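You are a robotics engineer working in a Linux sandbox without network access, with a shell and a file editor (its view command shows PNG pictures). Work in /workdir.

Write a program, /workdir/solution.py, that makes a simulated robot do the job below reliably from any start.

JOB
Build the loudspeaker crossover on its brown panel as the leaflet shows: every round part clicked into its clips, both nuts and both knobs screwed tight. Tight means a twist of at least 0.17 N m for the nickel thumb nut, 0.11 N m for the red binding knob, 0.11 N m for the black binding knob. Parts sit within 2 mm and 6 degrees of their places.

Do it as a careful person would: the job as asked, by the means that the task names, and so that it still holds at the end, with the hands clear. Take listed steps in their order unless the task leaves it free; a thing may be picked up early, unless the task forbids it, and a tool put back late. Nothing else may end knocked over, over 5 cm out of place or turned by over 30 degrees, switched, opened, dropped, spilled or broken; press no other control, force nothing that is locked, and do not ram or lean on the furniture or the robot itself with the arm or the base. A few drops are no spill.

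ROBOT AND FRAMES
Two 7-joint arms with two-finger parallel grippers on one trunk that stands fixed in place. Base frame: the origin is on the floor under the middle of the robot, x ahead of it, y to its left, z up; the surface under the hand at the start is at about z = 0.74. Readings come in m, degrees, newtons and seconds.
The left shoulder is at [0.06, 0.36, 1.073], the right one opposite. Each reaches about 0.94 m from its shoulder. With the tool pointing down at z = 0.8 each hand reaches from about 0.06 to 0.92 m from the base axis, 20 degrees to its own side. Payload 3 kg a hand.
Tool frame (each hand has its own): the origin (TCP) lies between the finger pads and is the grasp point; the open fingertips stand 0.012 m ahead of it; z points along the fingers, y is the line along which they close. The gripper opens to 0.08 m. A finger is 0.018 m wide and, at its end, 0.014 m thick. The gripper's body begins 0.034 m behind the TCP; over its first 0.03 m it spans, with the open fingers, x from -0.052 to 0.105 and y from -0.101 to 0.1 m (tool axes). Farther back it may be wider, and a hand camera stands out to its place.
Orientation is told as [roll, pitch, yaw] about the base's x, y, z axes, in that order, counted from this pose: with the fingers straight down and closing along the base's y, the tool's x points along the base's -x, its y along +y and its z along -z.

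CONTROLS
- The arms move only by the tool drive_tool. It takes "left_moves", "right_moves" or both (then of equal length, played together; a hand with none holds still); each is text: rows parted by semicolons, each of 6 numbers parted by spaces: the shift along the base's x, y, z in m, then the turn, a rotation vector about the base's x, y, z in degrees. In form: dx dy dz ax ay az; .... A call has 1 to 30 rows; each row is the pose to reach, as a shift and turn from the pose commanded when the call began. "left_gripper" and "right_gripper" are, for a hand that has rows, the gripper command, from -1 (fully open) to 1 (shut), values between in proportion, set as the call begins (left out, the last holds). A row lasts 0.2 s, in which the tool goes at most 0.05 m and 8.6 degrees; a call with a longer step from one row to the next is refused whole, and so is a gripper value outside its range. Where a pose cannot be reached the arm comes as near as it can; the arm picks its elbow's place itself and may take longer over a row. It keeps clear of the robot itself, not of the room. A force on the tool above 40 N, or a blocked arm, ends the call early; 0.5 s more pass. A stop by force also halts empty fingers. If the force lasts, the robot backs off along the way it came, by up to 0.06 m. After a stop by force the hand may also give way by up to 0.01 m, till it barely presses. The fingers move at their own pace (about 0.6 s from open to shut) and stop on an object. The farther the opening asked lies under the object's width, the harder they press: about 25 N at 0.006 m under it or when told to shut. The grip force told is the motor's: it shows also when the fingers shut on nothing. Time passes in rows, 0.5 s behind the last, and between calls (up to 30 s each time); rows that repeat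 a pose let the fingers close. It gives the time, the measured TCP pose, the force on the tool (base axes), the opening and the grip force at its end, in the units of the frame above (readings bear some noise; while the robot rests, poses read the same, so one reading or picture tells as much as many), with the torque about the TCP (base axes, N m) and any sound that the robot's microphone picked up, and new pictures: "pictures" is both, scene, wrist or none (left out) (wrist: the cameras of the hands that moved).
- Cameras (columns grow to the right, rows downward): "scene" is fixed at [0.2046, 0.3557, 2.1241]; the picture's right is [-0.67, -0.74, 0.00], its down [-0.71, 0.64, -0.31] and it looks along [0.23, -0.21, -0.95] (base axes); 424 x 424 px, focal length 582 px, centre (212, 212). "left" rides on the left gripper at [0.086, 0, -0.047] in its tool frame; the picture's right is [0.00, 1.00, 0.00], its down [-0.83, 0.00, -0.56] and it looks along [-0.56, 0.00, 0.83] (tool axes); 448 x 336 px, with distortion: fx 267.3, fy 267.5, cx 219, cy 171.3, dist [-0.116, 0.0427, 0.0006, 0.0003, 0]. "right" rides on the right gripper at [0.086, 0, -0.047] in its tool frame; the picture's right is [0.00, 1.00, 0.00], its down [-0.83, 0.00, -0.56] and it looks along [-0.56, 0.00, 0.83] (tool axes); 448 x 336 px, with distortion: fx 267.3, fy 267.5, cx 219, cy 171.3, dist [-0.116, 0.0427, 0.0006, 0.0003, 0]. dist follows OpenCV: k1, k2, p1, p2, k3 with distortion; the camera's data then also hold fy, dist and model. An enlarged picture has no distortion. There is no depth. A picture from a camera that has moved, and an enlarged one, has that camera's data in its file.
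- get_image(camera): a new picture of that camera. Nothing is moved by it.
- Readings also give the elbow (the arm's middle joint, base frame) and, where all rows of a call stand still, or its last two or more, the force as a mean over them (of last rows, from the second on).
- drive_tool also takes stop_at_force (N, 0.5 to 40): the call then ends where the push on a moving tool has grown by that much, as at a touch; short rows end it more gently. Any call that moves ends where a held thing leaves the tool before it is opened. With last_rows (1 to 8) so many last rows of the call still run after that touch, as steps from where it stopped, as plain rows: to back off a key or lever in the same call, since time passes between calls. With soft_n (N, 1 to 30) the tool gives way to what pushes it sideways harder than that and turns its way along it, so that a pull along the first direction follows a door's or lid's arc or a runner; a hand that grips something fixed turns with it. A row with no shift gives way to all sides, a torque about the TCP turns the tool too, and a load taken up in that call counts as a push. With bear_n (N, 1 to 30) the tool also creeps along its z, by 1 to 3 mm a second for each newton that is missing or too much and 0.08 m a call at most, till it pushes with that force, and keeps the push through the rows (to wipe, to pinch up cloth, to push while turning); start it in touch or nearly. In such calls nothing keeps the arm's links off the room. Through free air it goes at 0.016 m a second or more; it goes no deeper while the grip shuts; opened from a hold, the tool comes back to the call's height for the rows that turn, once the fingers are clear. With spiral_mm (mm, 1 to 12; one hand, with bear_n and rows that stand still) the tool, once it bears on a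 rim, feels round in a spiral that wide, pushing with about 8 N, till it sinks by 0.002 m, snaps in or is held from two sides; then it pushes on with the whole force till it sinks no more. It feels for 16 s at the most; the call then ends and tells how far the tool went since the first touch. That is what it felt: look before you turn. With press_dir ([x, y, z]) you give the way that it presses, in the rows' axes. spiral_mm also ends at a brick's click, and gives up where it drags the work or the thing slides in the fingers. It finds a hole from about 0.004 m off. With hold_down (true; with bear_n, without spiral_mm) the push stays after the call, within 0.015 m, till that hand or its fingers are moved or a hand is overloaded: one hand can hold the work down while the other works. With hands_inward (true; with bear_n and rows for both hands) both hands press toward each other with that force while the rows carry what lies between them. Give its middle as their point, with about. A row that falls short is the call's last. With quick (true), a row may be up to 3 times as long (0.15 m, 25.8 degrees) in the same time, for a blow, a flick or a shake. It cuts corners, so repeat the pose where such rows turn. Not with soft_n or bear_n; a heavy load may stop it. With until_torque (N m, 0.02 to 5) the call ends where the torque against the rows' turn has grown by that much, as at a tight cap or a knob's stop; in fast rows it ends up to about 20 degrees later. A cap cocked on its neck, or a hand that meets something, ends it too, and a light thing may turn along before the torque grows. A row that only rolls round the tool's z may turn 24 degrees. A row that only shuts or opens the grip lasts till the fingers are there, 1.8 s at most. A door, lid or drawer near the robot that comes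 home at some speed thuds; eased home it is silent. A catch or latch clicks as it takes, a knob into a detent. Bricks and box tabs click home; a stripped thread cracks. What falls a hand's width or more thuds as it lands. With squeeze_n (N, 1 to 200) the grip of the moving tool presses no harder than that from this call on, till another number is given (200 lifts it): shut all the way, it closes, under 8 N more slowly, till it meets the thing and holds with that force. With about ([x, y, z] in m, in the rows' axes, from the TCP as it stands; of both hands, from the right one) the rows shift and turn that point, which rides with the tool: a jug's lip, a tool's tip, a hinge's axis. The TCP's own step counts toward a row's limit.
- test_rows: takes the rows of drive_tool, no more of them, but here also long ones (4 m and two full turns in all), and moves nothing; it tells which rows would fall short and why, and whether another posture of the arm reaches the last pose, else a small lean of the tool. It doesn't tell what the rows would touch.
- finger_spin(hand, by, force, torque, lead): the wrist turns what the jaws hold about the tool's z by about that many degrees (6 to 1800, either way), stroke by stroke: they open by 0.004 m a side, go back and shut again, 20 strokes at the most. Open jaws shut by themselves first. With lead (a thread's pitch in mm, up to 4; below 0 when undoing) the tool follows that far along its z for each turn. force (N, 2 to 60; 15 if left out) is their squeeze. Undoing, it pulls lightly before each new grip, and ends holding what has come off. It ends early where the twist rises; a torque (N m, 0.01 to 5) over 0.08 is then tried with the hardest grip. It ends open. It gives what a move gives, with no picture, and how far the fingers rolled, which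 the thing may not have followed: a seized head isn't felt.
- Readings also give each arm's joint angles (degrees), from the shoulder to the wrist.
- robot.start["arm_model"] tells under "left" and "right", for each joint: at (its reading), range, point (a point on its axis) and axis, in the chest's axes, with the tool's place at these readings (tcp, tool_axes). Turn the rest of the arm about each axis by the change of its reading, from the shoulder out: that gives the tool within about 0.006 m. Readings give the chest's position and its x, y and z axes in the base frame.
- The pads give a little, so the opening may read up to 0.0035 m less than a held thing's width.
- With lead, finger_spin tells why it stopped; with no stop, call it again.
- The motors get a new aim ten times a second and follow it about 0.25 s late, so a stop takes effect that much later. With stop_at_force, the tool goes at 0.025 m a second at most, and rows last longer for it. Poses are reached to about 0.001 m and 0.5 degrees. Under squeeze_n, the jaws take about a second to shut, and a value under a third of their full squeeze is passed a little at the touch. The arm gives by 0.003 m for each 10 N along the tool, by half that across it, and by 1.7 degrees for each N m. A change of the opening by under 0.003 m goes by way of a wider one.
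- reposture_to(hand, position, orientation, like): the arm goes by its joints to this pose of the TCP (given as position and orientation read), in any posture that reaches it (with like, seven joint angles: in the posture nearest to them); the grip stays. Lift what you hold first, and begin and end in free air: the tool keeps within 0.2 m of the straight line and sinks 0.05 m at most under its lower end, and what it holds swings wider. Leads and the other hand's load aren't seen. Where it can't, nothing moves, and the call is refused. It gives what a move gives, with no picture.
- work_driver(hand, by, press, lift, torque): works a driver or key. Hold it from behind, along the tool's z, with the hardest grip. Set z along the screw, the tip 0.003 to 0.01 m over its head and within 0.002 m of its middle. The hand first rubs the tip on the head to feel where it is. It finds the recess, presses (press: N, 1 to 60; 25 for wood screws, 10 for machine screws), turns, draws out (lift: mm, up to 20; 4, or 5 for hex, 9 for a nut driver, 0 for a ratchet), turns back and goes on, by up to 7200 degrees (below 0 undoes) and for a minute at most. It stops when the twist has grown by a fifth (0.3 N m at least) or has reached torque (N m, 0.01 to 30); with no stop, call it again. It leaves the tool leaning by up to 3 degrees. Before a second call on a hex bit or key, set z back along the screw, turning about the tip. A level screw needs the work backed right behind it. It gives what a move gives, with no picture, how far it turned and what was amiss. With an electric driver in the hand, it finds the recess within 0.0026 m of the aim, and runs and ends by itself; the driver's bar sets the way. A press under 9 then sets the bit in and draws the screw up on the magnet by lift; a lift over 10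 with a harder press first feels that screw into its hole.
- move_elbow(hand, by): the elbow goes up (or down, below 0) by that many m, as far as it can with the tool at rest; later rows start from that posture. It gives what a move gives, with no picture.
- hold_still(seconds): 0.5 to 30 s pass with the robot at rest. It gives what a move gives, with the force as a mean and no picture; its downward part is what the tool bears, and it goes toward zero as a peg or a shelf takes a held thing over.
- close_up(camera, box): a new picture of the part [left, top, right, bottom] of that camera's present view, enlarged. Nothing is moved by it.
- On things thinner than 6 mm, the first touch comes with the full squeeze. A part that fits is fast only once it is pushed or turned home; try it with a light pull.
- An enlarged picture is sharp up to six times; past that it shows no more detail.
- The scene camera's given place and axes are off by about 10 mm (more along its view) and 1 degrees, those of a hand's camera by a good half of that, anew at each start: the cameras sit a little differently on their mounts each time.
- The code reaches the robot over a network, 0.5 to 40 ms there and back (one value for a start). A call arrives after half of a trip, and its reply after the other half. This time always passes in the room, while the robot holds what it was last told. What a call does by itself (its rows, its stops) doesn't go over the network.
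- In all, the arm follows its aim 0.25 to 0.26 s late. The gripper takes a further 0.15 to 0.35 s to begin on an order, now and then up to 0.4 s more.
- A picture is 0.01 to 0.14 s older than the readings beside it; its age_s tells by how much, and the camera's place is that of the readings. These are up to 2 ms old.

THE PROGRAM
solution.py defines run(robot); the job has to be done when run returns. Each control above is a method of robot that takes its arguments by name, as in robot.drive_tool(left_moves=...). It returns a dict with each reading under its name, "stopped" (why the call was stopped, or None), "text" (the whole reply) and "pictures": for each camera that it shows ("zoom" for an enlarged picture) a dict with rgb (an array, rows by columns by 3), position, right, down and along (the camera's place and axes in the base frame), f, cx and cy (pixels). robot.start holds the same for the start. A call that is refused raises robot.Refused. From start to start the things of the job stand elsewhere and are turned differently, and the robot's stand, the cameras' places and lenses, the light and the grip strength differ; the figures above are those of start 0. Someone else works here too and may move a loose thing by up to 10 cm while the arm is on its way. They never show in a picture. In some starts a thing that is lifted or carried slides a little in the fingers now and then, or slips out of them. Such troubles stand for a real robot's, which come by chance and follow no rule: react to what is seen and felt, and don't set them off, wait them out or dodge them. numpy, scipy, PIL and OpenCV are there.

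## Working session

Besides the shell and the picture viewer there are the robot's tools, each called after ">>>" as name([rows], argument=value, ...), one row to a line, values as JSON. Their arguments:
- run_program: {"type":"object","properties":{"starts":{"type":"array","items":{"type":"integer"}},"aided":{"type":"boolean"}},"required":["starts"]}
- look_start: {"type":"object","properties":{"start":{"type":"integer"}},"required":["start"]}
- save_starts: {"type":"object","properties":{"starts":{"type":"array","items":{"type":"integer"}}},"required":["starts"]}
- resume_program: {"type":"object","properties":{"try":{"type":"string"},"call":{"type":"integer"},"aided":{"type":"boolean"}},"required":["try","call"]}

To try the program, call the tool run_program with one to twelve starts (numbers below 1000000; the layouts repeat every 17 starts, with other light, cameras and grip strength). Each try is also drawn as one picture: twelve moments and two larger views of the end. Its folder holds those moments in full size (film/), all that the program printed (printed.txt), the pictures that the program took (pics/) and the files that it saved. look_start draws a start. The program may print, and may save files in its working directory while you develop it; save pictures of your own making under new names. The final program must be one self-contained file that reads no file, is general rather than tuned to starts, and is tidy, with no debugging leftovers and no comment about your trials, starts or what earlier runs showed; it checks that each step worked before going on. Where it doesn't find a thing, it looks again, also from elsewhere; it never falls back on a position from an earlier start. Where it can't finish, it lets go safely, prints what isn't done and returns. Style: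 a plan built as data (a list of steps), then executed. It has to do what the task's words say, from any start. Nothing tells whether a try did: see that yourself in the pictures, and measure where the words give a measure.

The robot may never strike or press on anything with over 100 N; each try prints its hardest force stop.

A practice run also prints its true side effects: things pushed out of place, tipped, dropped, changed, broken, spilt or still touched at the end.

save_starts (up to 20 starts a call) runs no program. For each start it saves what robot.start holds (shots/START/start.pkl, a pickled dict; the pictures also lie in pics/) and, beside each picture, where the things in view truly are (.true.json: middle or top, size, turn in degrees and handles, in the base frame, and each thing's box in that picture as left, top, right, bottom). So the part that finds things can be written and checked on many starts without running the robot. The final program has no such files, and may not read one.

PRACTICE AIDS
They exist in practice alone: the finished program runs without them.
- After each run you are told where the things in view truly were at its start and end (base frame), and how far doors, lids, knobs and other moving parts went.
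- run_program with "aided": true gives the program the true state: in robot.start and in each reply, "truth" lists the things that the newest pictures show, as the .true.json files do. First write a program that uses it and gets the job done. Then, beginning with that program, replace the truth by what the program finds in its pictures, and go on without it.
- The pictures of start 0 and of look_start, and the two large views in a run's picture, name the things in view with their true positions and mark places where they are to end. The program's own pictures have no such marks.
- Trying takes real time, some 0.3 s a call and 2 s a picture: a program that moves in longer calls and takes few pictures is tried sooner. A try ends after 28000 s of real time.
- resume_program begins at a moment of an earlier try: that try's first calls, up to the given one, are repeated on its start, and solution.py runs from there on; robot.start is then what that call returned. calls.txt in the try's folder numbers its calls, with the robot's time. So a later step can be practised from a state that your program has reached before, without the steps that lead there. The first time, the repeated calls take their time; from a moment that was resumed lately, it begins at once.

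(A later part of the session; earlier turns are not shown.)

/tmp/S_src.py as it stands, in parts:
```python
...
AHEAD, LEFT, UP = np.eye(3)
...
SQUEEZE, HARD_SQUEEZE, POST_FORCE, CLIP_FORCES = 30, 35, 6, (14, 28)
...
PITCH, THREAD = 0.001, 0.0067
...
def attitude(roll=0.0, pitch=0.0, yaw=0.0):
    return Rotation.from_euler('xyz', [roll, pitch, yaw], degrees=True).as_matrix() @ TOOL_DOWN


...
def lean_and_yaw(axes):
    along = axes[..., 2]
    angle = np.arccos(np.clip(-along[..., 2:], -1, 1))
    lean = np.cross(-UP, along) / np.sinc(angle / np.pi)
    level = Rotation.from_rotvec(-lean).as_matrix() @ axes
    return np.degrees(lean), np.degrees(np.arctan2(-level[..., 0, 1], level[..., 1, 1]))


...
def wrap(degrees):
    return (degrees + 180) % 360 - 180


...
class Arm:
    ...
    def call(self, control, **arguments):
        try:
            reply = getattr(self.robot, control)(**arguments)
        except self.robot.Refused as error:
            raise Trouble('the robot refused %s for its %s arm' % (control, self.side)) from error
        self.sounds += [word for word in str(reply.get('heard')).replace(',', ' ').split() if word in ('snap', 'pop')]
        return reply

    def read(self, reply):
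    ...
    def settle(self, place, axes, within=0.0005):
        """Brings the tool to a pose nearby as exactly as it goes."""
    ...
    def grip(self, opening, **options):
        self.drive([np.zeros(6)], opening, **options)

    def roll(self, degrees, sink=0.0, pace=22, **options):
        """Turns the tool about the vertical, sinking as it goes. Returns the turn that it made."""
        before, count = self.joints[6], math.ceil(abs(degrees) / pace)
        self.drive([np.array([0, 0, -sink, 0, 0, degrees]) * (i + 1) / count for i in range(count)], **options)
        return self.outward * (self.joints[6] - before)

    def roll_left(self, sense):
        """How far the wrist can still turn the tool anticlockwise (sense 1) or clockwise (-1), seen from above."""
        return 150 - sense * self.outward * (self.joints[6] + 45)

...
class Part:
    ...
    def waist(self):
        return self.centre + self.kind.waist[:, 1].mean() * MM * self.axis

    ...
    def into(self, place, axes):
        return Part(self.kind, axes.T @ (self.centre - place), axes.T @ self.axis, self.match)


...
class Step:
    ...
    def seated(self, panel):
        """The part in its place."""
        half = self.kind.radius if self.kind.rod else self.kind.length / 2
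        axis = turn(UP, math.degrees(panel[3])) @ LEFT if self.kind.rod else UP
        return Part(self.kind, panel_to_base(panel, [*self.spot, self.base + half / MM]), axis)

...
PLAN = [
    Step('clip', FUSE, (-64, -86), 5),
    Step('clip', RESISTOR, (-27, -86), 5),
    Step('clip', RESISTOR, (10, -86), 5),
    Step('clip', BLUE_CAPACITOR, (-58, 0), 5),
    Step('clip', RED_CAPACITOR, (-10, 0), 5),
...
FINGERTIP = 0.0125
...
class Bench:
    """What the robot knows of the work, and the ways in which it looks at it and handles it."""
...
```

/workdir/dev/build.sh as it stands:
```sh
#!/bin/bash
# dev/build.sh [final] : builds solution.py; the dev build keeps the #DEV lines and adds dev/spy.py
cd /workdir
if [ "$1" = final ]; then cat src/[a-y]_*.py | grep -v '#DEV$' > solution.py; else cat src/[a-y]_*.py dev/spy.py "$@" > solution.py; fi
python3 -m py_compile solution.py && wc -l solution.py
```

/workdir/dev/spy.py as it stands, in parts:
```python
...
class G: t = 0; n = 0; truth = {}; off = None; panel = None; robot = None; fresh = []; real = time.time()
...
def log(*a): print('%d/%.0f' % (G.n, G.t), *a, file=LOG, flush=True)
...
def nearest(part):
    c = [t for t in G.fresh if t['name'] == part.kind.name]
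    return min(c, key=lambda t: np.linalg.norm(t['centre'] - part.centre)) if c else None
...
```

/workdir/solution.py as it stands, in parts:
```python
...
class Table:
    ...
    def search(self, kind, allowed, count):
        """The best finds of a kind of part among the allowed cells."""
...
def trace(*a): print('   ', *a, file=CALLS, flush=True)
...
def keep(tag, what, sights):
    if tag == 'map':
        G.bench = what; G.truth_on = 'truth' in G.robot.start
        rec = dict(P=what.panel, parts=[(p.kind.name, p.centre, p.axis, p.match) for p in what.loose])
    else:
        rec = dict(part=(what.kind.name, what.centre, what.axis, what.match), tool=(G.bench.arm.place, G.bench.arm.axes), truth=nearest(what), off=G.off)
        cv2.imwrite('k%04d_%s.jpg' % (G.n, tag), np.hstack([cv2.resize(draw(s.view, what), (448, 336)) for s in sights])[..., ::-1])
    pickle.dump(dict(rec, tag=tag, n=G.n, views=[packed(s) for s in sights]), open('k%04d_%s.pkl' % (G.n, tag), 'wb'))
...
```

```bash
cd /workdir; grep -a -B8 -A8 "TROUBLE the left arm" runs/027_start62/log.txt | cut -c1-230; awk '$1>=350 && $1<=358' runs/027_start62/moves.txt | cut -c1-420; cat dev/sub.py
```

```text
337/267 inspect [0.1 0.6 0.5] 0.7 True
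337/267 STEP green power resistor (10, -86)
337/267 grasp left cost 18.0 [0.6243 0.4123 0.7662] [-1. -0.  0.] 38.0 held [0. 0. 8.]
344/277 look green power resistor 0.75 moved [0.1 0.3 0.3] [ 0.93 -0.37 -0.01] TRUE err [ 0.5  0.5 -0.4] tilt 0
349/283 down False [-0.9 -0.2  0.9] [-0.2 -0.6  0.5]
353/286 hold 0.77 [0.5 0.5 7.3] skew 0.0 was [0.9 0.  7.2] w 0.0501 TRUE err [ 0.7  0.7 -0.6] tilt 0
353/286 rest 1.6 [ 0.4498 -0.0605  0.7542] [ 0. -0.  0.] -30.0
354/287    stop: stopped in row 2 (left hand): the held thing left the tool; the commanded pose is now the measured one
354/287 TROUBLE the left arm was stopped on its way
376/300 search green power resistor [0.625  0.4134 0.74  ] (array([0.6104, 0.4701, 0.7463]), array([ 0.824 , -0.5665,  0.0008]), np.float64(0.6092111468315125))
376/300 grasp left cost 18.0 [0.6104 0.4701 0.7543] [-0. -0.  0.] -95.0 held [0. 0. 8.]
382/307 look green power resistor 0.7 moved [-0.5 -0.3  0.5] [ 0.83 -0.56 -0.01] TRUE err [-0.1 -0.2 -0.2] tilt 30
387/313 down False [-0.2  0.1 -0.3] [ 0.2 -0.4  0. ]
391/317 hold 0.73 [-0.6 -0.2  8.1] skew 0.0 was [ 0.2 -0.   8.3] w 0.05 TRUE err [-0.1 -0.9  0. ] tilt 30
391/317 rest 1.6 [ 0.4502 -0.0597  0.7551] [ 0. -0.  0.] -150.0
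396/326 hold 0.76 [-0.7 -0.1  8.4] skew 0.0 was [-0.6 -0.2  8.1] w 0.05 TRUE err [-0.7  0.  -0.6] tilt 30
398/330    stop: stopped in row 7 (left hand): the force on the tool changed by as much as was asked; the commanded pose now lies on the row's line, as far along as th
350 283.9 l 1 [0. 0. 0. 0. 0. 0.] {'squeeze_n': 30, 'left_gripper': 1.0} -> [0.6254, 0.4129, 0.7658] [0.0, 0.1, 38.0] [-0.2, 0.3, -0.2] 0.0 0.0501 28.8 [19.8, 37.5, -23.0, 119.9, 30.2, 28.3, 12.0] [0.3079, 0.3049, 1.2772] None []
351 285.0 l 3 [0.    0.    0.012 0.    0.    0.   ] {'stop_at_force': 10} -> [0.6253, 0.4127, 0.7789] [0.0, 0.1, 38.0] [-0.2, 0.0, -0.1] -0.02 0.0501 29.0 [20.6, 35.7, -24.1, 120.6, 29.1, 29.4, 12.7] [0.3044, 0.3046, 1.2852] None []
354 287.3 l 2 [ 0.      0.      0.0349 -0.     -0.     -0.    ] {} -> [0.6248, 0.4132, 0.7944] [-0.3, -0.3, 38.1] [-0.9, -0.4, 1.1] 0.0 0.0239 0.1 [21.3, 33.6, -25.0, 121.5, 28.0, 30.1, 13.5] [0.2933, 0.3059, 1.2934] stopped in row 2 (left hand): the held thing left the tool; the comman []
355 288.9 l 5 [0.   0.   0.02 0.   0.   0.  ] {'stop_at_force': 6} -> [0.6256, 0.4133, 0.8126] [-0.2, -0.2, 38.1] [0.2, -0.8, -0.1] 0.0 0.0 0.1 [22.5, 31.2, -26.6, 122.1, 26.2, 31.8, 14.8] [0.2839, 0.3064, 1.3071] None []
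356 289.6 l 1 [0. 0. 0. 0. 0. 0.] {'left_gripper': 1.0} -> [0.6257, 0.4133, 0.8125] [-0.2, -0.2, 38.1] [-0.1, -0.2, 0.3] -0.03 0.0 0.0 [22.4, 31.2, -26.5, 122.1, 26.2, 31.8, 14.8] [0.2839, 0.3064, 1.3071] None []
357 290.4 l 1 [ 0.     0.     0.001 -0.     0.     0.   ] {} -> [0.6255, 0.4133, 0.814] [-0.2, -0.2, 38.1] [0.8, -0.1, 0.1] 0.0 0.0 0.1 [22.5, 31.0, -26.7, 122.1, 26.0, 31.9, 14.9] [0.2834, 0.3074, 1.3071] None []
358 291.7 l 4 [ -0.1305   0.0701   0.146    0.1261   0.2591 -38.0996] {'quick': True} -> [0.4946, 0.4873, 0.958] [0.0, 0.0, 0.0] [-0.1, -0.6, -0.5] 0.0 0.0 0.0 [20.7, -7.9, -37.2, 144.3, -7.1, 42.2, -11.1] [0.0982, 0.3995, 1.3975] None []
_co = Bench.carry_out
Bench.carry_out = lambda b, step: _co(b, step) if PLAN.index(step) in ONLY else None
ONLY = (0, 1, 2)
LIMIT = 700
```

```bash
cd /workdir; cat > dev/tw.py <<'EOF'
ONLY = [PLAN[i] for i in (8, 10, 12, 14, 16)]
_gb = Bench.get_bearings
def gb(b):
    _gb(b); b.to_do = lambda: [s for s in ONLY if s not in b.done]
Bench.get_bearings = gb
_screw = Bench.screw
def yaw_of(b, step):
    part = step.seated(b.panel)
    G.robot.close_up(camera=b.arm.side, box=[190, 240, 250, 285]); t = nearest(part)
    return None if t is None else t['yaw']
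def screw(b, step, pose):
    r = _screw(b, step, pose); arm = b.arm; kind = step.kind
    y0 = yaw_of(b, step); log('MEASURE', kind.name, 'yaw as left', y0, 'grip', arm.reply[arm.side + '_finger_force'])
    def fresh(back=0):
        arm.grip(2 * kind.radius + 0.008)
        if back: arm.roll(back)
        seat = step.seated(b.panel)
        arm.settle(seat.waist() + (FINGERTIP - kind.bite + PITCH) * UP, attitude(yaw=lean_and_yaw(arm.axes)[1]), 0.0007)
        arm.grip(0, squeeze_n=HARD_SQUEEZE)
    fresh(arm.roll_left(1) - 90)
    arm.read(arm.call('hold_still', seconds=20)); log('MEASURE after wait', yaw_of(b, step))
    for i in range(3):
        t = arm.roll(20, pace=3); log('MEASURE loosened', round(t), 'yaw', yaw_of(b, step), 'rel', wrap(y0 - yaw_of(b, step)))
    for thr in (0.04, 0.06, 0.08, 0.11, 0.14, 0.17, 0.20, 0.23, 0.26, 0.30, 0.34):
        fresh(arm.roll_left(1) - 90)
        t0 = arm.reply[arm.side + '_torque'][2]; total = 0
        for k in range(3 if thr < 0.12 else 1):
            total += arm.roll(-30, pace=1, until_torque=thr)
            if arm.reply['stopped']: break
        log('MEASURE thr', thr, 'stopped', bool(arm.reply['stopped']), 'turned', round(total, 1), 'torque', t0, arm.reply[arm.side + '_torque'][2], 'rel', wrap(y0 - yaw_of(b, step)))
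    b.held = step.seated(b.panel).into(arm.place, arm.axes)
    return r
Bench.screw = screw
EOF
dev/build.sh dev/tw.py; grep -a -h "tighten" runs/02[3-6]_*/log.txt | awk '{print $7}' | sort -n | uniq -c | head -8 | tr '\n' ';'; grep -a -m1 "tighten" runs/02[3-6]_*/log.txt | awk '{print $1, $7}' | sort -k2 -n | head -5;  grep -a -m1 "tighten" runs/02[3-6]_*/log.txt | awk '{print $1, $7}' | sort -k2 -n | tail -3
```

```text
2135 solution.py
      1 20.8;      2 20.9;      1 21.0;      2 21.3;      1 22.5;      1 22.8;      1 23.1;      1 23.2;runs/026_start52/log.txt:943/897 20.9
runs/023_start41/log.txt:988/1104 22.8
runs/026_start70/log.txt:886/836 23.7
runs/023_start38/log.txt:1268/1370 25.4
runs/026_start80/log.txt:860/799 27.5
runs/023_start34/log.txt:1029/1124 34.5
runs/026_start54/log.txt:867/797 34.9
runs/026_start67/log.txt:929/900 36.3
```

>>> run_program(starts=[13,52,80,67], aided=true)

```text
start 13: the program ran to its end; ended at 884 s after 825 calls; force stops 0; side effects: none; picture: runs/028_start13/film.png
truly, at the start (base frame, m): large air coil middle [0.764, -0.041, 0.753], turned 150.0 degrees; clamp disc middle [0.657, -0.113, 0.762], turned -90.0 degrees; small air coil middle [0.803, -0.255, 0.75], turned -31.0 degrees; clamp disc middle [0.657, -0.201, 0.762], turned -90.0 degrees; red post collar middle [0.757, 0.025, 0.744], turned -85.0 degrees; black post collar middle [0.735, -0.107, 0.756], turned -33.0 degrees; green power resistor middle [0.738, 0.278, 0.759], turned 138.0 degrees; blue film capacitor middle [0.794, 0.194, 0.748], turned -176.0 degrees; white speaker fuse middle [0.762, 0.347, 0.759], turned 66.0 degrees; yellow film capacitor middle [0.521, 0.46, 0.753], turned 26.0 degrees; red tweeter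 capacitor middle [0.629, 0.453, 0.75], turned 95.0 degrees; green power resistor middle [0.725, 0.456, 0.747], turned -149.0 degrees; iron-cored coil middle [0.545, 0.371, 0.764], turned -4.0 degrees; nickel thumb nut middle [0.648, -0.267, 0.747], turned 82.0 degrees; nickel thumb nut middle [0.554, -0.218, 0.759], turned -113.0 degrees; red binding knob middle [0.709, -0.17, 0.761], turned 127.0 degrees
truly, at the end (base frame, m): large air coil middle [0.764, -0.041, 0.753], turned 150.0 degrees; clamp disc middle [0.659, 0.096, 0.776], turned -104.0 degrees; small air coil middle [0.659, 0.096, 0.764], turned -147.0 degrees; clamp disc middle [0.657, -0.201, 0.762], turned -90.0 degrees; red post collar middle [0.664, 0.028, 0.758], turned 58.0 degrees; black post collar middle [0.735, -0.107, 0.756], turned -33.0 degrees; green power resistor middle [0.738, 0.278, 0.759], turned 138.0 degrees; blue film capacitor middle [0.794, 0.194, 0.748], turned -176.0 degrees; white speaker fuse middle [0.762, 0.347, 0.759], turned 66.0 degrees; yellow film capacitor middle [0.521, 0.46, 0.753], turned 26.0 degrees; red tweeter capacitor middle [0.629, 0.453, 0.75], turned 95.0 degrees; green power resistor middle [0.725, 0.456, 0.747], turned -149.0 degrees; iron-cored coil middle [0.545, 0.371, 0.764], turned -4.0 degrees; nickel thumb nut middle [0.659, 0.096, 0.786], turned -162.0 degrees; nickel thumb nut middle [0.554, -0.218, 0.759], turned -113.0 degrees; red binding knob middle [0.664, 0.028, 0.771], turned -11.0 degrees
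the left arm was stopped on its way; trying again
The crossover is built.

start 52: the program ran to its end; ended at 923 s after 818 calls; force stops 0; side effects: none; picture: runs/028_start52/film.png
truly, at the start (base frame, m): large air coil middle [0.673, -0.197, 0.765], turned -151.0 degrees; clamp disc middle [0.607, -0.113, 0.762], turned -90.0 degrees; small air coil middle [0.743, -0.105, 0.75], turned 13.0 degrees; clamp disc middle [0.607, -0.201, 0.762], turned -90.0 degrees; red post collar middle [0.359, -0.087, 0.744], turned 0.0 degrees; black post collar middle [0.381, 0.139, 0.744], turned 171.0 degrees; green power resistor middle [0.41, 0.321, 0.747], turned 7.0 degrees; blue film capacitor middle [0.699, 0.127, 0.748], turned 30.0 degrees; white speaker fuse middle [0.725, 0.192, 0.747], turned -36.0 degrees; yellow film capacitor middle [0.593, 0.449, 0.753], turned 93.0 degrees; red tweeter capacitor middle [0.737, 0.319, 0.756], turned 169.0 degrees; green power resistor middle [0.663, 0.274, 0.759], turned -90.0 degrees; iron-cored coil middle [0.728, 0.387, 0.752], turned 91.0 degrees; nickel thumb nut middle [0.522, -0.264, 0.747], turned -165.0 degrees; nickel thumb nut middle [0.465, -0.237, 0.75], turned -35.0 degrees; red binding knob middle [0.746, -0.015, 0.749], turned -60.0 degrees
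truly, at the end (base frame, m): large air coil middle [0.673, -0.197, 0.765], turned -151.0 degrees; clamp disc middle [0.61, 0.097, 0.776], turned -140.0 degrees; small air coil middle [0.61, 0.097, 0.764], turned 7.0 degrees; clamp disc middle [0.607, -0.201, 0.762], turned -90.0 degrees; blue film capacitor middle [0.699, 0.127, 0.748], turned 30.0 degrees; white speaker fuse middle [0.725, 0.192, 0.747], turned -36.0 degrees; yellow film capacitor middle [0.593, 0.449, 0.753], turned 93.0 degrees; red tweeter capacitor middle [0.737, 0.319, 0.756], turned 169.0 degrees; green power resistor middle [0.663, 0.274, 0.759], turned -90.0 degrees; iron-cored coil middle [0.728, 0.387, 0.752], turned 91.0 degrees; nickel thumb nut middle [0.611, 0.097, 0.786], turned -55.0 degrees; nickel thumb nut middle [0.465, -0.237, 0.75], turned -35.0 degrees; red binding knob middle [0.616, 0.029, 0.771], turned 149.0 degrees; black binding knob middle [0.734, -0.154, 0.749], turned 178.0 degrees; brass thumb nut middle [0.503, 0.513, 0.759], turned -90.0 degrees; brass thumb nut middle [0.503, 0.567, 0.759], turned -90.0 degrees
The crossover is built.

start 80: the program ran to its end; ended at 897 s after 811 calls; force stops 0; side effects: none; picture: runs/028_start80/film.png
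truly, at the start (base frame, m): large air coil middle [0.768, 0.053, 0.753], turned -73.0 degrees; clamp disc middle [0.657, -0.063, 0.762], turned -90.0 degrees; small air coil middle [0.772, -0.218, 0.75], turned -70.0 degrees; clamp disc middle [0.657, -0.151, 0.762], turned -90.0 degrees; red post collar middle [0.384, 0.013, 0.744], turned 4.0 degrees; black post collar middle [0.797, -0.099, 0.744], turned -21.0 degrees; green power resistor middle [0.477, 0.472, 0.747], turned -113.0 degrees; blue film capacitor middle [0.701, 0.304, 0.76], turned -137.0 degrees; white speaker fuse middle [0.828, 0.455, 0.747], turned 85.0 degrees; yellow film capacitor middle [0.801, 0.425, 0.753], turned 76.0 degrees; red tweeter capacitor middle [0.789, 0.285, 0.75], turned 0.0 degrees; green power resistor middle [0.458, 0.31, 0.747], turned 5.0 degrees; iron-cored coil middle [0.483, 0.373, 0.752], turned 140.0 degrees; nickel thumb nut middle [0.559, -0.202, 0.747], turned -174.0 degrees; nickel thumb nut middle [0.622, -0.227, 0.747], turned 16.0 degrees; red binding knob middle [0.471, -0.061, 0.749], turned 10.0 degrees
truly, at the end (base frame, m): large air coil middle [0.768, 0.053, 0.753], turned -73.0 degrees; clamp disc middle [0.659, 0.148, 0.776], turned -90.0 degrees; small air coil middle [0.659, 0.147, 0.764], turned -135.0 degrees; clamp disc middle [0.657, -0.151, 0.762], turned -90.0 degrees; red post collar middle [0.664, 0.079, 0.758], turned -155.0 degrees; black post collar middle [0.797, -0.099, 0.744], turned -21.0 degrees; green power resistor middle [0.477, 0.472, 0.747], turned -113.0 degrees; blue film capacitor middle [0.701, 0.304, 0.76], turned -137.0 degrees; white speaker fuse middle [0.828, 0.455, 0.747], turned 85.0 degrees; yellow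 film capacitor middle [0.801, 0.425, 0.753], turned 76.0 degrees; red tweeter capacitor middle [0.789, 0.285, 0.75], turned 0.0 degrees; green power resistor middle [0.458, 0.31, 0.747], turned 5.0 degrees; iron-cored coil middle [0.483, 0.373, 0.752], turned 140.0 degrees; nickel thumb nut middle [0.659, 0.147, 0.786], turned -41.0 degrees; nickel thumb nut middle [0.622, -0.227, 0.747], turned 16.0 degrees; red binding knob middle [0.665, 0.079, 0.771], turned -155.0 degrees
The crossover is built.

start 67: the program ran to its end; ended at 858 s after 801 calls; force stops 0; side effects: none; picture: runs/028_start67/film.png
truly, at the start (base frame, m): large air coil middle [0.775, -0.314, 0.753], turned -168.0 degrees; clamp disc middle [0.477, -0.223, 0.762], turned -90.0 degrees; small air coil middle [0.539, -0.327, 0.762], turned -104.0 degrees; clamp disc middle [0.477, -0.311, 0.762], turned -90.0 degrees; red post collar middle [0.336, -0.299, 0.749], turned 96.0 degrees; black post collar middle [0.736, -0.116, 0.744], turned -48.0 degrees; green power resistor middle [0.425, -0.007, 0.747], turned 30.0 degrees; blue film capacitor middle [0.782, 0.275, 0.748], turned 44.0 degrees; white speaker fuse middle [0.701, 0.095, 0.747], turned -81.0 degrees; yellow film capacitor middle [0.752, -0.015, 0.753], turned 94.0 degrees; red tweeter capacitor middle [0.594, 0.33, 0.762], turned 92.0 degrees; green power resistor middle [0.43, 0.219, 0.747], turned -111.0 degrees; iron-cored coil middle [0.677, 0.353, 0.752], turned 19.0 degrees; nickel thumb nut middle [0.374, -0.341, 0.759], turned -129.0 degrees; nickel thumb nut middle [0.423, -0.228, 0.759], turned 55.0 degrees; red binding knob middle [0.771, -0.255, 0.749], turned -17.0 degrees
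truly, at the end (base frame, m): large air coil middle [0.775, -0.314, 0.753], turned -168.0 degrees; clamp disc middle [0.61, -0.004, 0.776], turned -79.0 degrees; small air coil middle [0.61, -0.004, 0.764], turned -95.0 degrees; clamp disc middle [0.477, -0.311, 0.762], turned -90.0 degrees; black post collar middle [0.736, -0.116, 0.744], turned -48.0 degrees; blue film capacitor middle [0.782, 0.275, 0.748], turned 44.0 degrees; white speaker fuse middle [0.701, 0.095, 0.747], turned -81.0 degrees; yellow film capacitor middle [0.752, -0.015, 0.753], turned 94.0 degrees; red tweeter capacitor middle [0.594, 0.33, 0.762], turned 92.0 degrees; green power resistor middle [0.43, 0.219, 0.747], turned -111.0 degrees; iron-cored coil middle [0.677, 0.353, 0.752], turned 19.0 degrees; nickel thumb nut middle [0.374, -0.341, 0.759], turned -129.0 degrees; nickel thumb nut middle [0.61, -0.004, 0.786], turned -129.0 degrees; red binding knob middle [0.615, -0.072, 0.771], turned 85.0 degrees; brass thumb nut middle [0.503, 0.467, 0.759], turned -90.0 degrees; brass thumb nut middle [0.503, 0.413, 0.759], turned -90.0 degrees
The crossover is built.
```

```bash
cd /workdir; for d in runs/028_start13 runs/028_start52 runs/028_start80 runs/028_start67; do echo == $d; grep -a -E "MEASURE|tighten|crack" $d/log.txt | cut -d' ' -f2- | sed 's/MEASURE //; s/TRUE.*yaw/yaw/; s/torque //; s/stopped //' | cut -c1-100 | tr '\n' '|'; echo; done
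```

```text
== runs/028_start13
tighten 2.0 27 True -0.1 28.5 yaw -3.0 tilt 0|red binding knob yaw as left -3.0 grip 28.5|after wait -2.0|loosened 19 yaw 17.0 rel -20.0|loosened 19 yaw 37.0 rel -40.0|loosened 19 yaw 58.0 rel -61.0|thr 0.04 True turned -35.6 0.0 -0.06 rel -22.0|thr 0.06 True turned -1.0 0.03 -0.05 rel -21.0|thr 0.08 True turned -3.4 -0.02 -0.02 rel -17.0|thr 0.11 True turned -3.7 0.0 -0.01 rel -13.0|thr 0.14 True turned -4.4 0.01 0.03 rel -8.0|thr 0.17 True turned -3.3 -0.02 0.0 rel -5.0|thr 0.2 True turned -5.1 0.09 -0.01 rel 0.0|thr 0.23 True turned -4.1 -0.03 -0.08 rel 0.0|thr 0.26 True turned -7.4 0.0 -0.11 rel 2.0|thr 0.3 False turned -27.4 -0.01 0.11 rel 5.0|thr 0.34 False turned -26.7 -0.01 0.13 rel 8.0|tighten 2.0 21 True -0.07 28.6 yaw -162.0 tilt 0|nickel thumb nut yaw as left -162.0 grip 28.6|after wait -161.0|loosened 19 yaw -141.0 rel -21.0|loosened 19 yaw -121.0 rel -41.0|loosened 19 yaw -100.0 rel -62.0|thr 0.04 True turned -20.5 -0.01 -0.02 rel -41.0|thr 0.06 True turned -5.6 -0.01 -0.02 rel -35.0|thr 0.08 True turned -6.7 0.02 -0.03 rel -28.0|thr 0.11 True turned -4.2 0.0 -0.06 rel -25.0|thr 0.14 True turned -10.1 0.02 -0.09 rel -19.0|thr 0.17 True turned -15.9 0.03 -0.01 rel -14.0|thr 0.2 True turned -19.6 0.06 -0.01 rel -9.0|thr 0.23 True turned -1.0 0.04 -0.03 rel -8.0|thr 0.26 True turned -1.5 0.01 -0.09 rel -7.0|thr 0.3 False turned -27.5 0.03 0.19 rel -3.0|thr 0.34 False turned -27.4 0.09 0.18 rel 0.0|
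== runs/028_start52
tighten 2.0 10 True -0.04 20.9 yaw 153.0 tilt 0|red binding knob yaw as left 153.0 grip 20.9|after wait 153.0|loosened 18 yaw 157.0 rel -4.0|loosened 18 yaw 177.0 rel -24.0|loosened 18 yaw -163.0 rel -44.0|thr 0.04 True turned -21.7 -0.01 -0.03 rel -20.0|thr 0.06 True turned -2.8 0.0 -0.05 rel -17.0|thr 0.08 True turned -2.3 -0.01 -0.03 rel -15.0|thr 0.11 True turned -15.3 0.0 -0.02 rel -12.0|thr 0.14 True turned -20.0 -0.04 -0.01 rel -7.0|thr 0.17 True turned -22.4 -0.03 -0.11 rel -5.0|thr 0.2 False turned -26.7 -0.02 0.1 rel -2.0|thr 0.23 False turned -26.3 -0.02 0.14 rel 0.0|thr 0.26 False turned -26.4 -0.01 0.08 rel 1.0|thr 0.3 False turned -26.6 -0.04 0.12 rel 3.0|thr 0.34 False turned -27.0 -0.03 0.08 rel 4.0|tighten 2.0 82 False 0.16 20.9 yaw -53.0 tilt 0|tighten 1.15 14 True -0.03 21.3 yaw -53.0 tilt 0|nickel thumb nut yaw as left -53.0 grip 21.3|after wait -53.0|loosened 18 yaw -42.0 rel -11.0|loosened 19 yaw -22.0 rel -31.0|loosened 19 yaw -1.0 rel -52.0|thr 0.04 True turned -12.7 0.02 -0.05 rel -38.0|thr 0.06 True turned -4.1 0.02 -0.06 rel -33.0|thr 0.08 True turned -7.0 0.02 -0.03 rel -26.0|thr 0.11 True turned -7.2 0.03 -0.04 rel -18.0|thr 0.14 True turned -2.8 0.03 0.01 rel -15.0|thr 0.17 True turned -6.0 0.01 -0.02 rel -10.0|thr 0.2 True turned -7.5 -0.02 -0.07 rel -9.0|thr 0.23 True turned -11.2 0.01 -0.09 rel -5.0|thr 0.26 True turned -13.1 -0.04 -0.04 rel -4.0|thr 0.3 False turned -27.0 -0.01 0.17 rel 0.0|thr 0.34 False turned -27.1 0.05 0.07 rel 2.0|
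== runs/028_start80
tighten 2.0 44 True -0.06 27.9 yaw -148.0 tilt 0|red binding knob yaw as left -148.0 grip 27.9|after wait -146.0|loosened 18 yaw -127.0 rel -21.0|loosened 19 yaw -107.0 rel -41.0|loosened 19 yaw -87.0 rel -61.0|thr 0.04 True turned -38.4 -0.01 -0.01 rel -20.0|thr 0.06 True turned -0.7 -0.01 -0.04 rel -19.0|thr 0.08 True turned -4.4 -0.02 -0.06 rel -14.0|thr 0.11 True turned -2.9 0.05 0.03 rel -11.0|thr 0.14 True turned -4.6 0.04 -0.01 rel -6.0|thr 0.17 True turned -1.2 0.0 -0.03 rel -5.0|thr 0.2 True turned -6.4 0.0 -0.03 rel -1.0|thr 0.23 True turned -8.3 -0.03 -0.01 rel 1.0|thr 0.26 True turned -10.6 -0.05 -0.01 rel 2.0|thr 0.3 False turned -26.9 0.0 0.14 rel 5.0|thr 0.34 False turned -27.5 -0.04 0.09 rel 7.0|tighten 2.0 -78 False 0.21 28.1 yaw -40.0 tilt 0|tighten 1.15 -10 True -0.02 28.1 yaw -40.0 tilt 0|nickel thumb nut yaw as left -40.0 grip 28.1|after wait -40.0|loosened 17 yaw -29.0 rel -11.0|loosened 18 yaw -8.0 rel -32.0|loosened 17 yaw 12.0 rel -52.0|thr 0.04 True turned -9.1 -0.03 -0.03 rel -42.0|thr 0.06 True turned -5.0 -0.05 -0.06 rel -37.0|thr 0.08 True turned -9.7 -0.01 -0.06 rel -31.0|thr 0.11 True turned -32.6 0.03 0.03 rel -8.0|thr 0.14 True turned -1.4 -0.07 -0.11 rel -8.0|thr 0.17 True turned -5.9 -0.04 -0.11 rel -8.0|thr 0.2 True turned -6.9 0.02 -0.04 rel -8.0|thr 0.23 True turned -8.6 -0.03 -0.06 rel -6.0|thr 0.26 True turned -9.9 -0.02 0.0 rel -5.0|thr 0.3 False turned -26.0 -0.05 0.11 rel -1.0|thr 0.34 False turned -26.3 0.02 0.08 rel 1.0|
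== runs/028_start67
tighten 2.0 19 True -0.09 36.0 yaw 100.0 tilt 0|red binding knob yaw as left 100.0 grip 36.0|after wait 99.0|loosened 17 yaw 116.0 rel -16.0|loosened 18 yaw 135.0 rel -35.0|loosened 17 yaw 155.0 rel -55.0|thr 0.04 True turned -28.8 0.0 -0.02 rel -22.0|thr 0.06 True turned -4.8 0.03 -0.04 rel -17.0|thr 0.08 True turned -1.8 0.01 -0.02 rel -16.0|thr 0.11 True turned -4.9 0.01 -0.02 rel -10.0|thr 0.14 True turned -2.9 0.03 -0.04 rel -7.0|thr 0.17 True turned -2.8 -0.01 -0.02 rel -4.0|thr 0.2 True turned -3.3 0.0 -0.06 rel -1.0|thr 0.23 True turned -3.3 -0.01 -0.01 rel 3.0|thr 0.26 True turned -1.0 -0.01 -0.07 rel 4.0|thr 0.3 False turned -26.3 0.04 0.21 rel 11.0|thr 0.34 False turned -25.5 -0.08 0.19 rel 15.0|tighten 2.0 19 True -0.02 36.4 yaw -130.0 tilt 0|nickel thumb nut yaw as left -130.0 grip 36.4|after wait -130.0|loosened 18 yaw -127.0 rel -3.0|loosened 17 yaw -107.0 rel -23.0|loosened 18 yaw -87.0 rel -43.0|thr 0.04 True turned -0.6 0.01 0.01 rel -43.0|thr 0.06 True turned -5.7 -0.01 -0.03 rel -37.0|thr 0.08 True turned -6.7 -0.02 -0.03 rel -29.0|thr 0.11 True turned -4.3 -0.01 -0.05 rel -25.0|thr 0.14 True turned -4.6 0.01 -0.08 rel -19.0|thr 0.17 True turned -4.6 0.04 -0.07 rel -14.0|thr 0.2 True turned -3.3 0.0 -0.01 rel -10.0|thr 0.23 True turned -3.5 0.03 -0.11 rel -6.0|thr 0.26 True turned -3.2 0.01 -0.03 rel -5.0|thr 0.3 True turned -5.6 -0.1 -0.02 rel -4.0|thr 0.34 True turned -9.1 0.02 -0.02 rel -1.0|
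```

```bash
cd /workdir
cp -r src /tmp/src_027; cat > dev/lint.py <<'EOF'
import ast, re, sys, builtins, collections
src = open('/workdir/solution.py').read(); tree = ast.parse(src)
for i, l in enumerate(src.split('\n'), 1):
    if len(l) > 120: print('long', i, len(l), l.strip()[:70])
words = collections.Counter(re.findall(r'[A-Za-z_]\w*', re.sub(r'""".*?"""|#[^\n]*', '', src, flags=re.S)))
for n in ast.walk(tree):
    if isinstance(n, (ast.FunctionDef, ast.ClassDef)) and words[n.name] < 2 and not n.name.startswith('__'): print('unused def', n.name)
    if isinstance(n, ast.Attribute) and isinstance(n.ctx, ast.Store):
        if not any(isinstance(m, ast.Attribute) and m.attr == n.attr and isinstance(m.ctx, ast.Load) for m in ast.walk(tree)): print('unread attr', n.attr, n.lineno)
    if isinstance(n, ast.FunctionDef):
        st = {m.id for m in ast.walk(n) if isinstance(m, ast.Name) and isinstance(m.ctx, ast.Store)} | {a.arg for a in n.args.args}
        ld = {m.id for m in ast.walk(n) if isinstance(m, ast.Name) and isinstance(m.ctx, ast.Load)}
        for x in st - ld - {'_', 'self'}: print('unused local', n.name, x)
top = set()
for n in tree.body:
    if isinstance(n, ast.Assign): top |= {m.id for t in n.targets for m in ast.walk(t) if isinstance(m, ast.Name)}
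    if isinstance(n, (ast.Import, ast.ImportFrom)): top |= {a.asname or a.name for a in n.names}
for x in top:
    if words[x] < 2: print('unused global', x)
defined = top | set(dir(builtins)) | {n.name for n in ast.walk(tree) if isinstance(n, (ast.FunctionDef, ast.ClassDef))}
def check(fn, outer):
    own = {m.id for m in ast.walk(fn) if isinstance(m, ast.Name) and isinstance(m.ctx, ast.Store)} | {a.arg for m in ast.walk(fn) if isinstance(m, ast.arguments) for a in m.args + m.kwonlyargs + [x for x in (m.vararg, m.kwarg) if x]} | {m.name for m in ast.walk(fn) if isinstance(m, ast.ExceptHandler)}
    for m in ast.walk(fn):
        if isinstance(m, ast.Name) and isinstance(m.ctx, ast.Load) and m.id not in own | outer: print('undefined', m.id, m.lineno)
for n in tree.body:
    for f in (n.body if isinstance(n, ast.ClassDef) else [n]):
        if isinstance(f, ast.FunctionDef): check(f, defined)
for w in ('DEV', 'log(', 'trace(', 'keep(', 'truth', 'open(', 'pickle'):
    for i, l in enumerate(src.split('\n'), 1):
        if re.search(r'(?<![\w.])' + re.escape(w), l): print('leftover', w, i)
EOF
dev/build.sh final; python3 dev/lint.py
```

```text
1993 solution.py
long 574 123 arm.bias, arm.lens_place = robust_fit(lambda x: np.concatenate([x[:3] 
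long 642 127 faces += [[*revolved(r, h, t), *revolved(*normals[i], t), *mean, *stra
long 693 122 [(0, -7.4, 'hole'), (3.6, -7.4, 'nickel'), (5.8, -7.3, 'nickel'), (5.9
long 806 121 return cv2.remap(image, x, y, cv2.INTER_LINEAR), cv2.remap(sight.trust
long 1034 125 ahead = (self.xy - sight.view.place[:2]) @ sight.view.axes[:2, 2] > (s
long 1048 121 return np.where(x >= foot, np.minimum(TABLE_Z + 0.004 + LEAFLET_SLOPE 
long 1244 123 turned = [replace(best, axis=unit(revolved(1, rise, t))) for rise in (
long 1280 126 [(x, y, z) for x in (-9, 0, 9) for y, z in ((0, 3), (14, 3), (0, -6), 
long 1284 124 [revolved(r, z, t) for r, z in ((50, -75), (60, -150), (60, -220)) for
long 1318 122 return 2 * exact + 15 * tight.mean(1) + tight.max(1) + 1.5 * loose.mea
long 1394 122 awkward = lean_cost(axes) + (200 if kind.rod else 500) * np.abs(shifts
long 1450 129 costs = wrong + room.crowding(places + 0.002 * UP, axes, openings) + a
long 1451 121 costs += 200 * taken + sum(100 * max(0.05 - other.slack(spot, TOOL_DOW
long 1657 122 wide = refine(expected, sights, (6, 0.4, 4), np.maximum(25 * tilt ** 2
long 1658 133 found = max(found, refine(wide, sights, (1.5, 0.4, 1.5), 5 * tilt, 0.1
long 1675 127 costs = costs + (7 + 2 * closing) * alike * np.exp(-(np.linalg.norm(pl
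long 1737 127 on_post = any(np.linalg.norm(base_to_panel(self.panel, self.carried().
long 1769 129 return abs(skew(kind, axis)) < SQUARE[step.action] and abs(axis[1]) < 
long 1850 121 """Turns a seated nut or knob on till the fingers slip. Tells whether 
long 1871 121 """Looks whether the part that was just let go sits in its place; more
long 1887 121 """Looks whether the part on which this one is to rest has come off th
unused local clip step
```

```bash
cd /workdir; grep -a -B3 -A4 TROUBLE runs/028_start13/log.txt | cut -c1-200; echo; grep -a -h "calibrated" runs/02[3-8]_*/log.txt | sed 's/.*\] \([0-9]* [0-9.]*\) \[.*\] \[.*/\1/' | sort -k2 -n | head -4 | tr '\n' ';'; grep -a -h "calibrated" runs/02[3-8]_*/log.txt | sed 's/.*\] \([0-9]* [0-9.]*\) \[.*\] \[.*/\1/' | sort -n | head -4 | tr '\n' ';'; echo;  grep -a -h " spot 0" runs/02[3-8]_*/log.txt | awk '{print $3}' | sort -n | uniq -c | tr '\n' ';'; echo; grep -a -h " found " runs/02[678]_*/log.txt | cut -d' ' -f2- | cut -c1-150 | sort | uniq -c; cat dev/edit.py
```

```text
230/155 down False [-0.6  0.1  0.2] [-0.6 -0.8  1.2]
234/158 hold 0.8 [-0.8 -0.1 10.5] skew 2.2 was [ 0.6 -0.   9.9] w 0.0183 TRUE err [-0.4 -1.4 -1. ] tilt 2
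236/161    stop: stopped in row 8 (left hand): the held thing left the tool; the commanded pose is now the measured one
236/161 TROUBLE the left arm was stopped on its way
257/173 search red post collar [0.7079 0.0285 0.74  ] (array([0.7435, 0.0264, 0.7437]), array([ 0.0052, -0.0154, -0.9999]), np.float64(0.8407137989997864))
257/173 grasp left cost 5.1 [0.7435 0.0265 0.7545] [-1. -0.  0.] -151.0 held [ 0.   0.  10.8]
263/179 look red post collar 0.87 moved [0.1 0.8 0.3] [-0.02 -0.02 -1.  ] TRUE err [ 0.7  0.2 -0. ] tilt 0
269/185 down False [-0.6  0.1 -0.1] [-0.1 -0.1 -0.9]

2386 0.84;2421 0.85;2472 0.86;2473 0.86;2173 0.95;2206 0.88;2267 0.97;2285 0.99;
      2 0.58;      2 0.59;      3 0.6;      1 0.62;      1 0.63;      1 0.64;      1 0.65;      3 0.66;      3 0.67;      2 0.68;      1 0.69;      1 0.7;      1 0.73;      1 0.75;      1 0.76;      1 0.77;      3 0.78;      5 0.79;      7 0.8;      5 0.81;      7 0.82;      3 0.83;     11 0.84;      4 0.85;      2 0.86;
      1 found 1 of 1 [('nickel th', np.float64(0.55))]
      1 found 1 of 1 [('nickel th', np.float64(0.57))]
      3 found 1 of 1 [('nickel th', np.float64(0.58))]
      1 found 1 of 1 [('nickel th', np.float64(0.61))]
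      2 found 1 of 1 []
      1 found 17 of 17 [('blue film', 0.59)]
      1 found 17 of 17 [('blue film', 0.62)]
      1 found 17 of 17 [('green pow', 0.57)]
      1 found 17 of 17 [('green pow', 0.6)]
      1 found 17 of 17 [('white spe', 0.62)]
     16 found 17 of 17 []
      1 found 2 of 3 []
      1 found 3 of 3 [('clamp dis', 0.54)]
      2 found 3 of 3 [('clamp dis', np.float64(0.5))]
      1 found 3 of 3 [('clamp dis', np.float64(0.51))]
      1 found 3 of 3 [('clamp dis', np.float64(0.53))]
      1 found 3 of 3 [('clamp dis', np.float64(0.54))]
      2 found 3 of 3 [('clamp dis', np.float64(0.55))]
      1 found 3 of 3 [('clamp dis', np.float64(0.57))]
      1 found 3 of 3 [('clamp dis', np.float64(0.61))]
      1 found 3 of 3 []
def edit(p, pairs):
    s=open(p).read()
    for a,b in pairs:
        if isinstance(a,tuple):
            i=s.index(a[0]); j=s.index(a[1],i) if a[1] else len(s); s=s[:i]+b+s[j:]
        else:
            assert s.count(a)==1,(p,a,s.count(a)); s=s.replace(a,b)
    open(p,'w').write(s)
```

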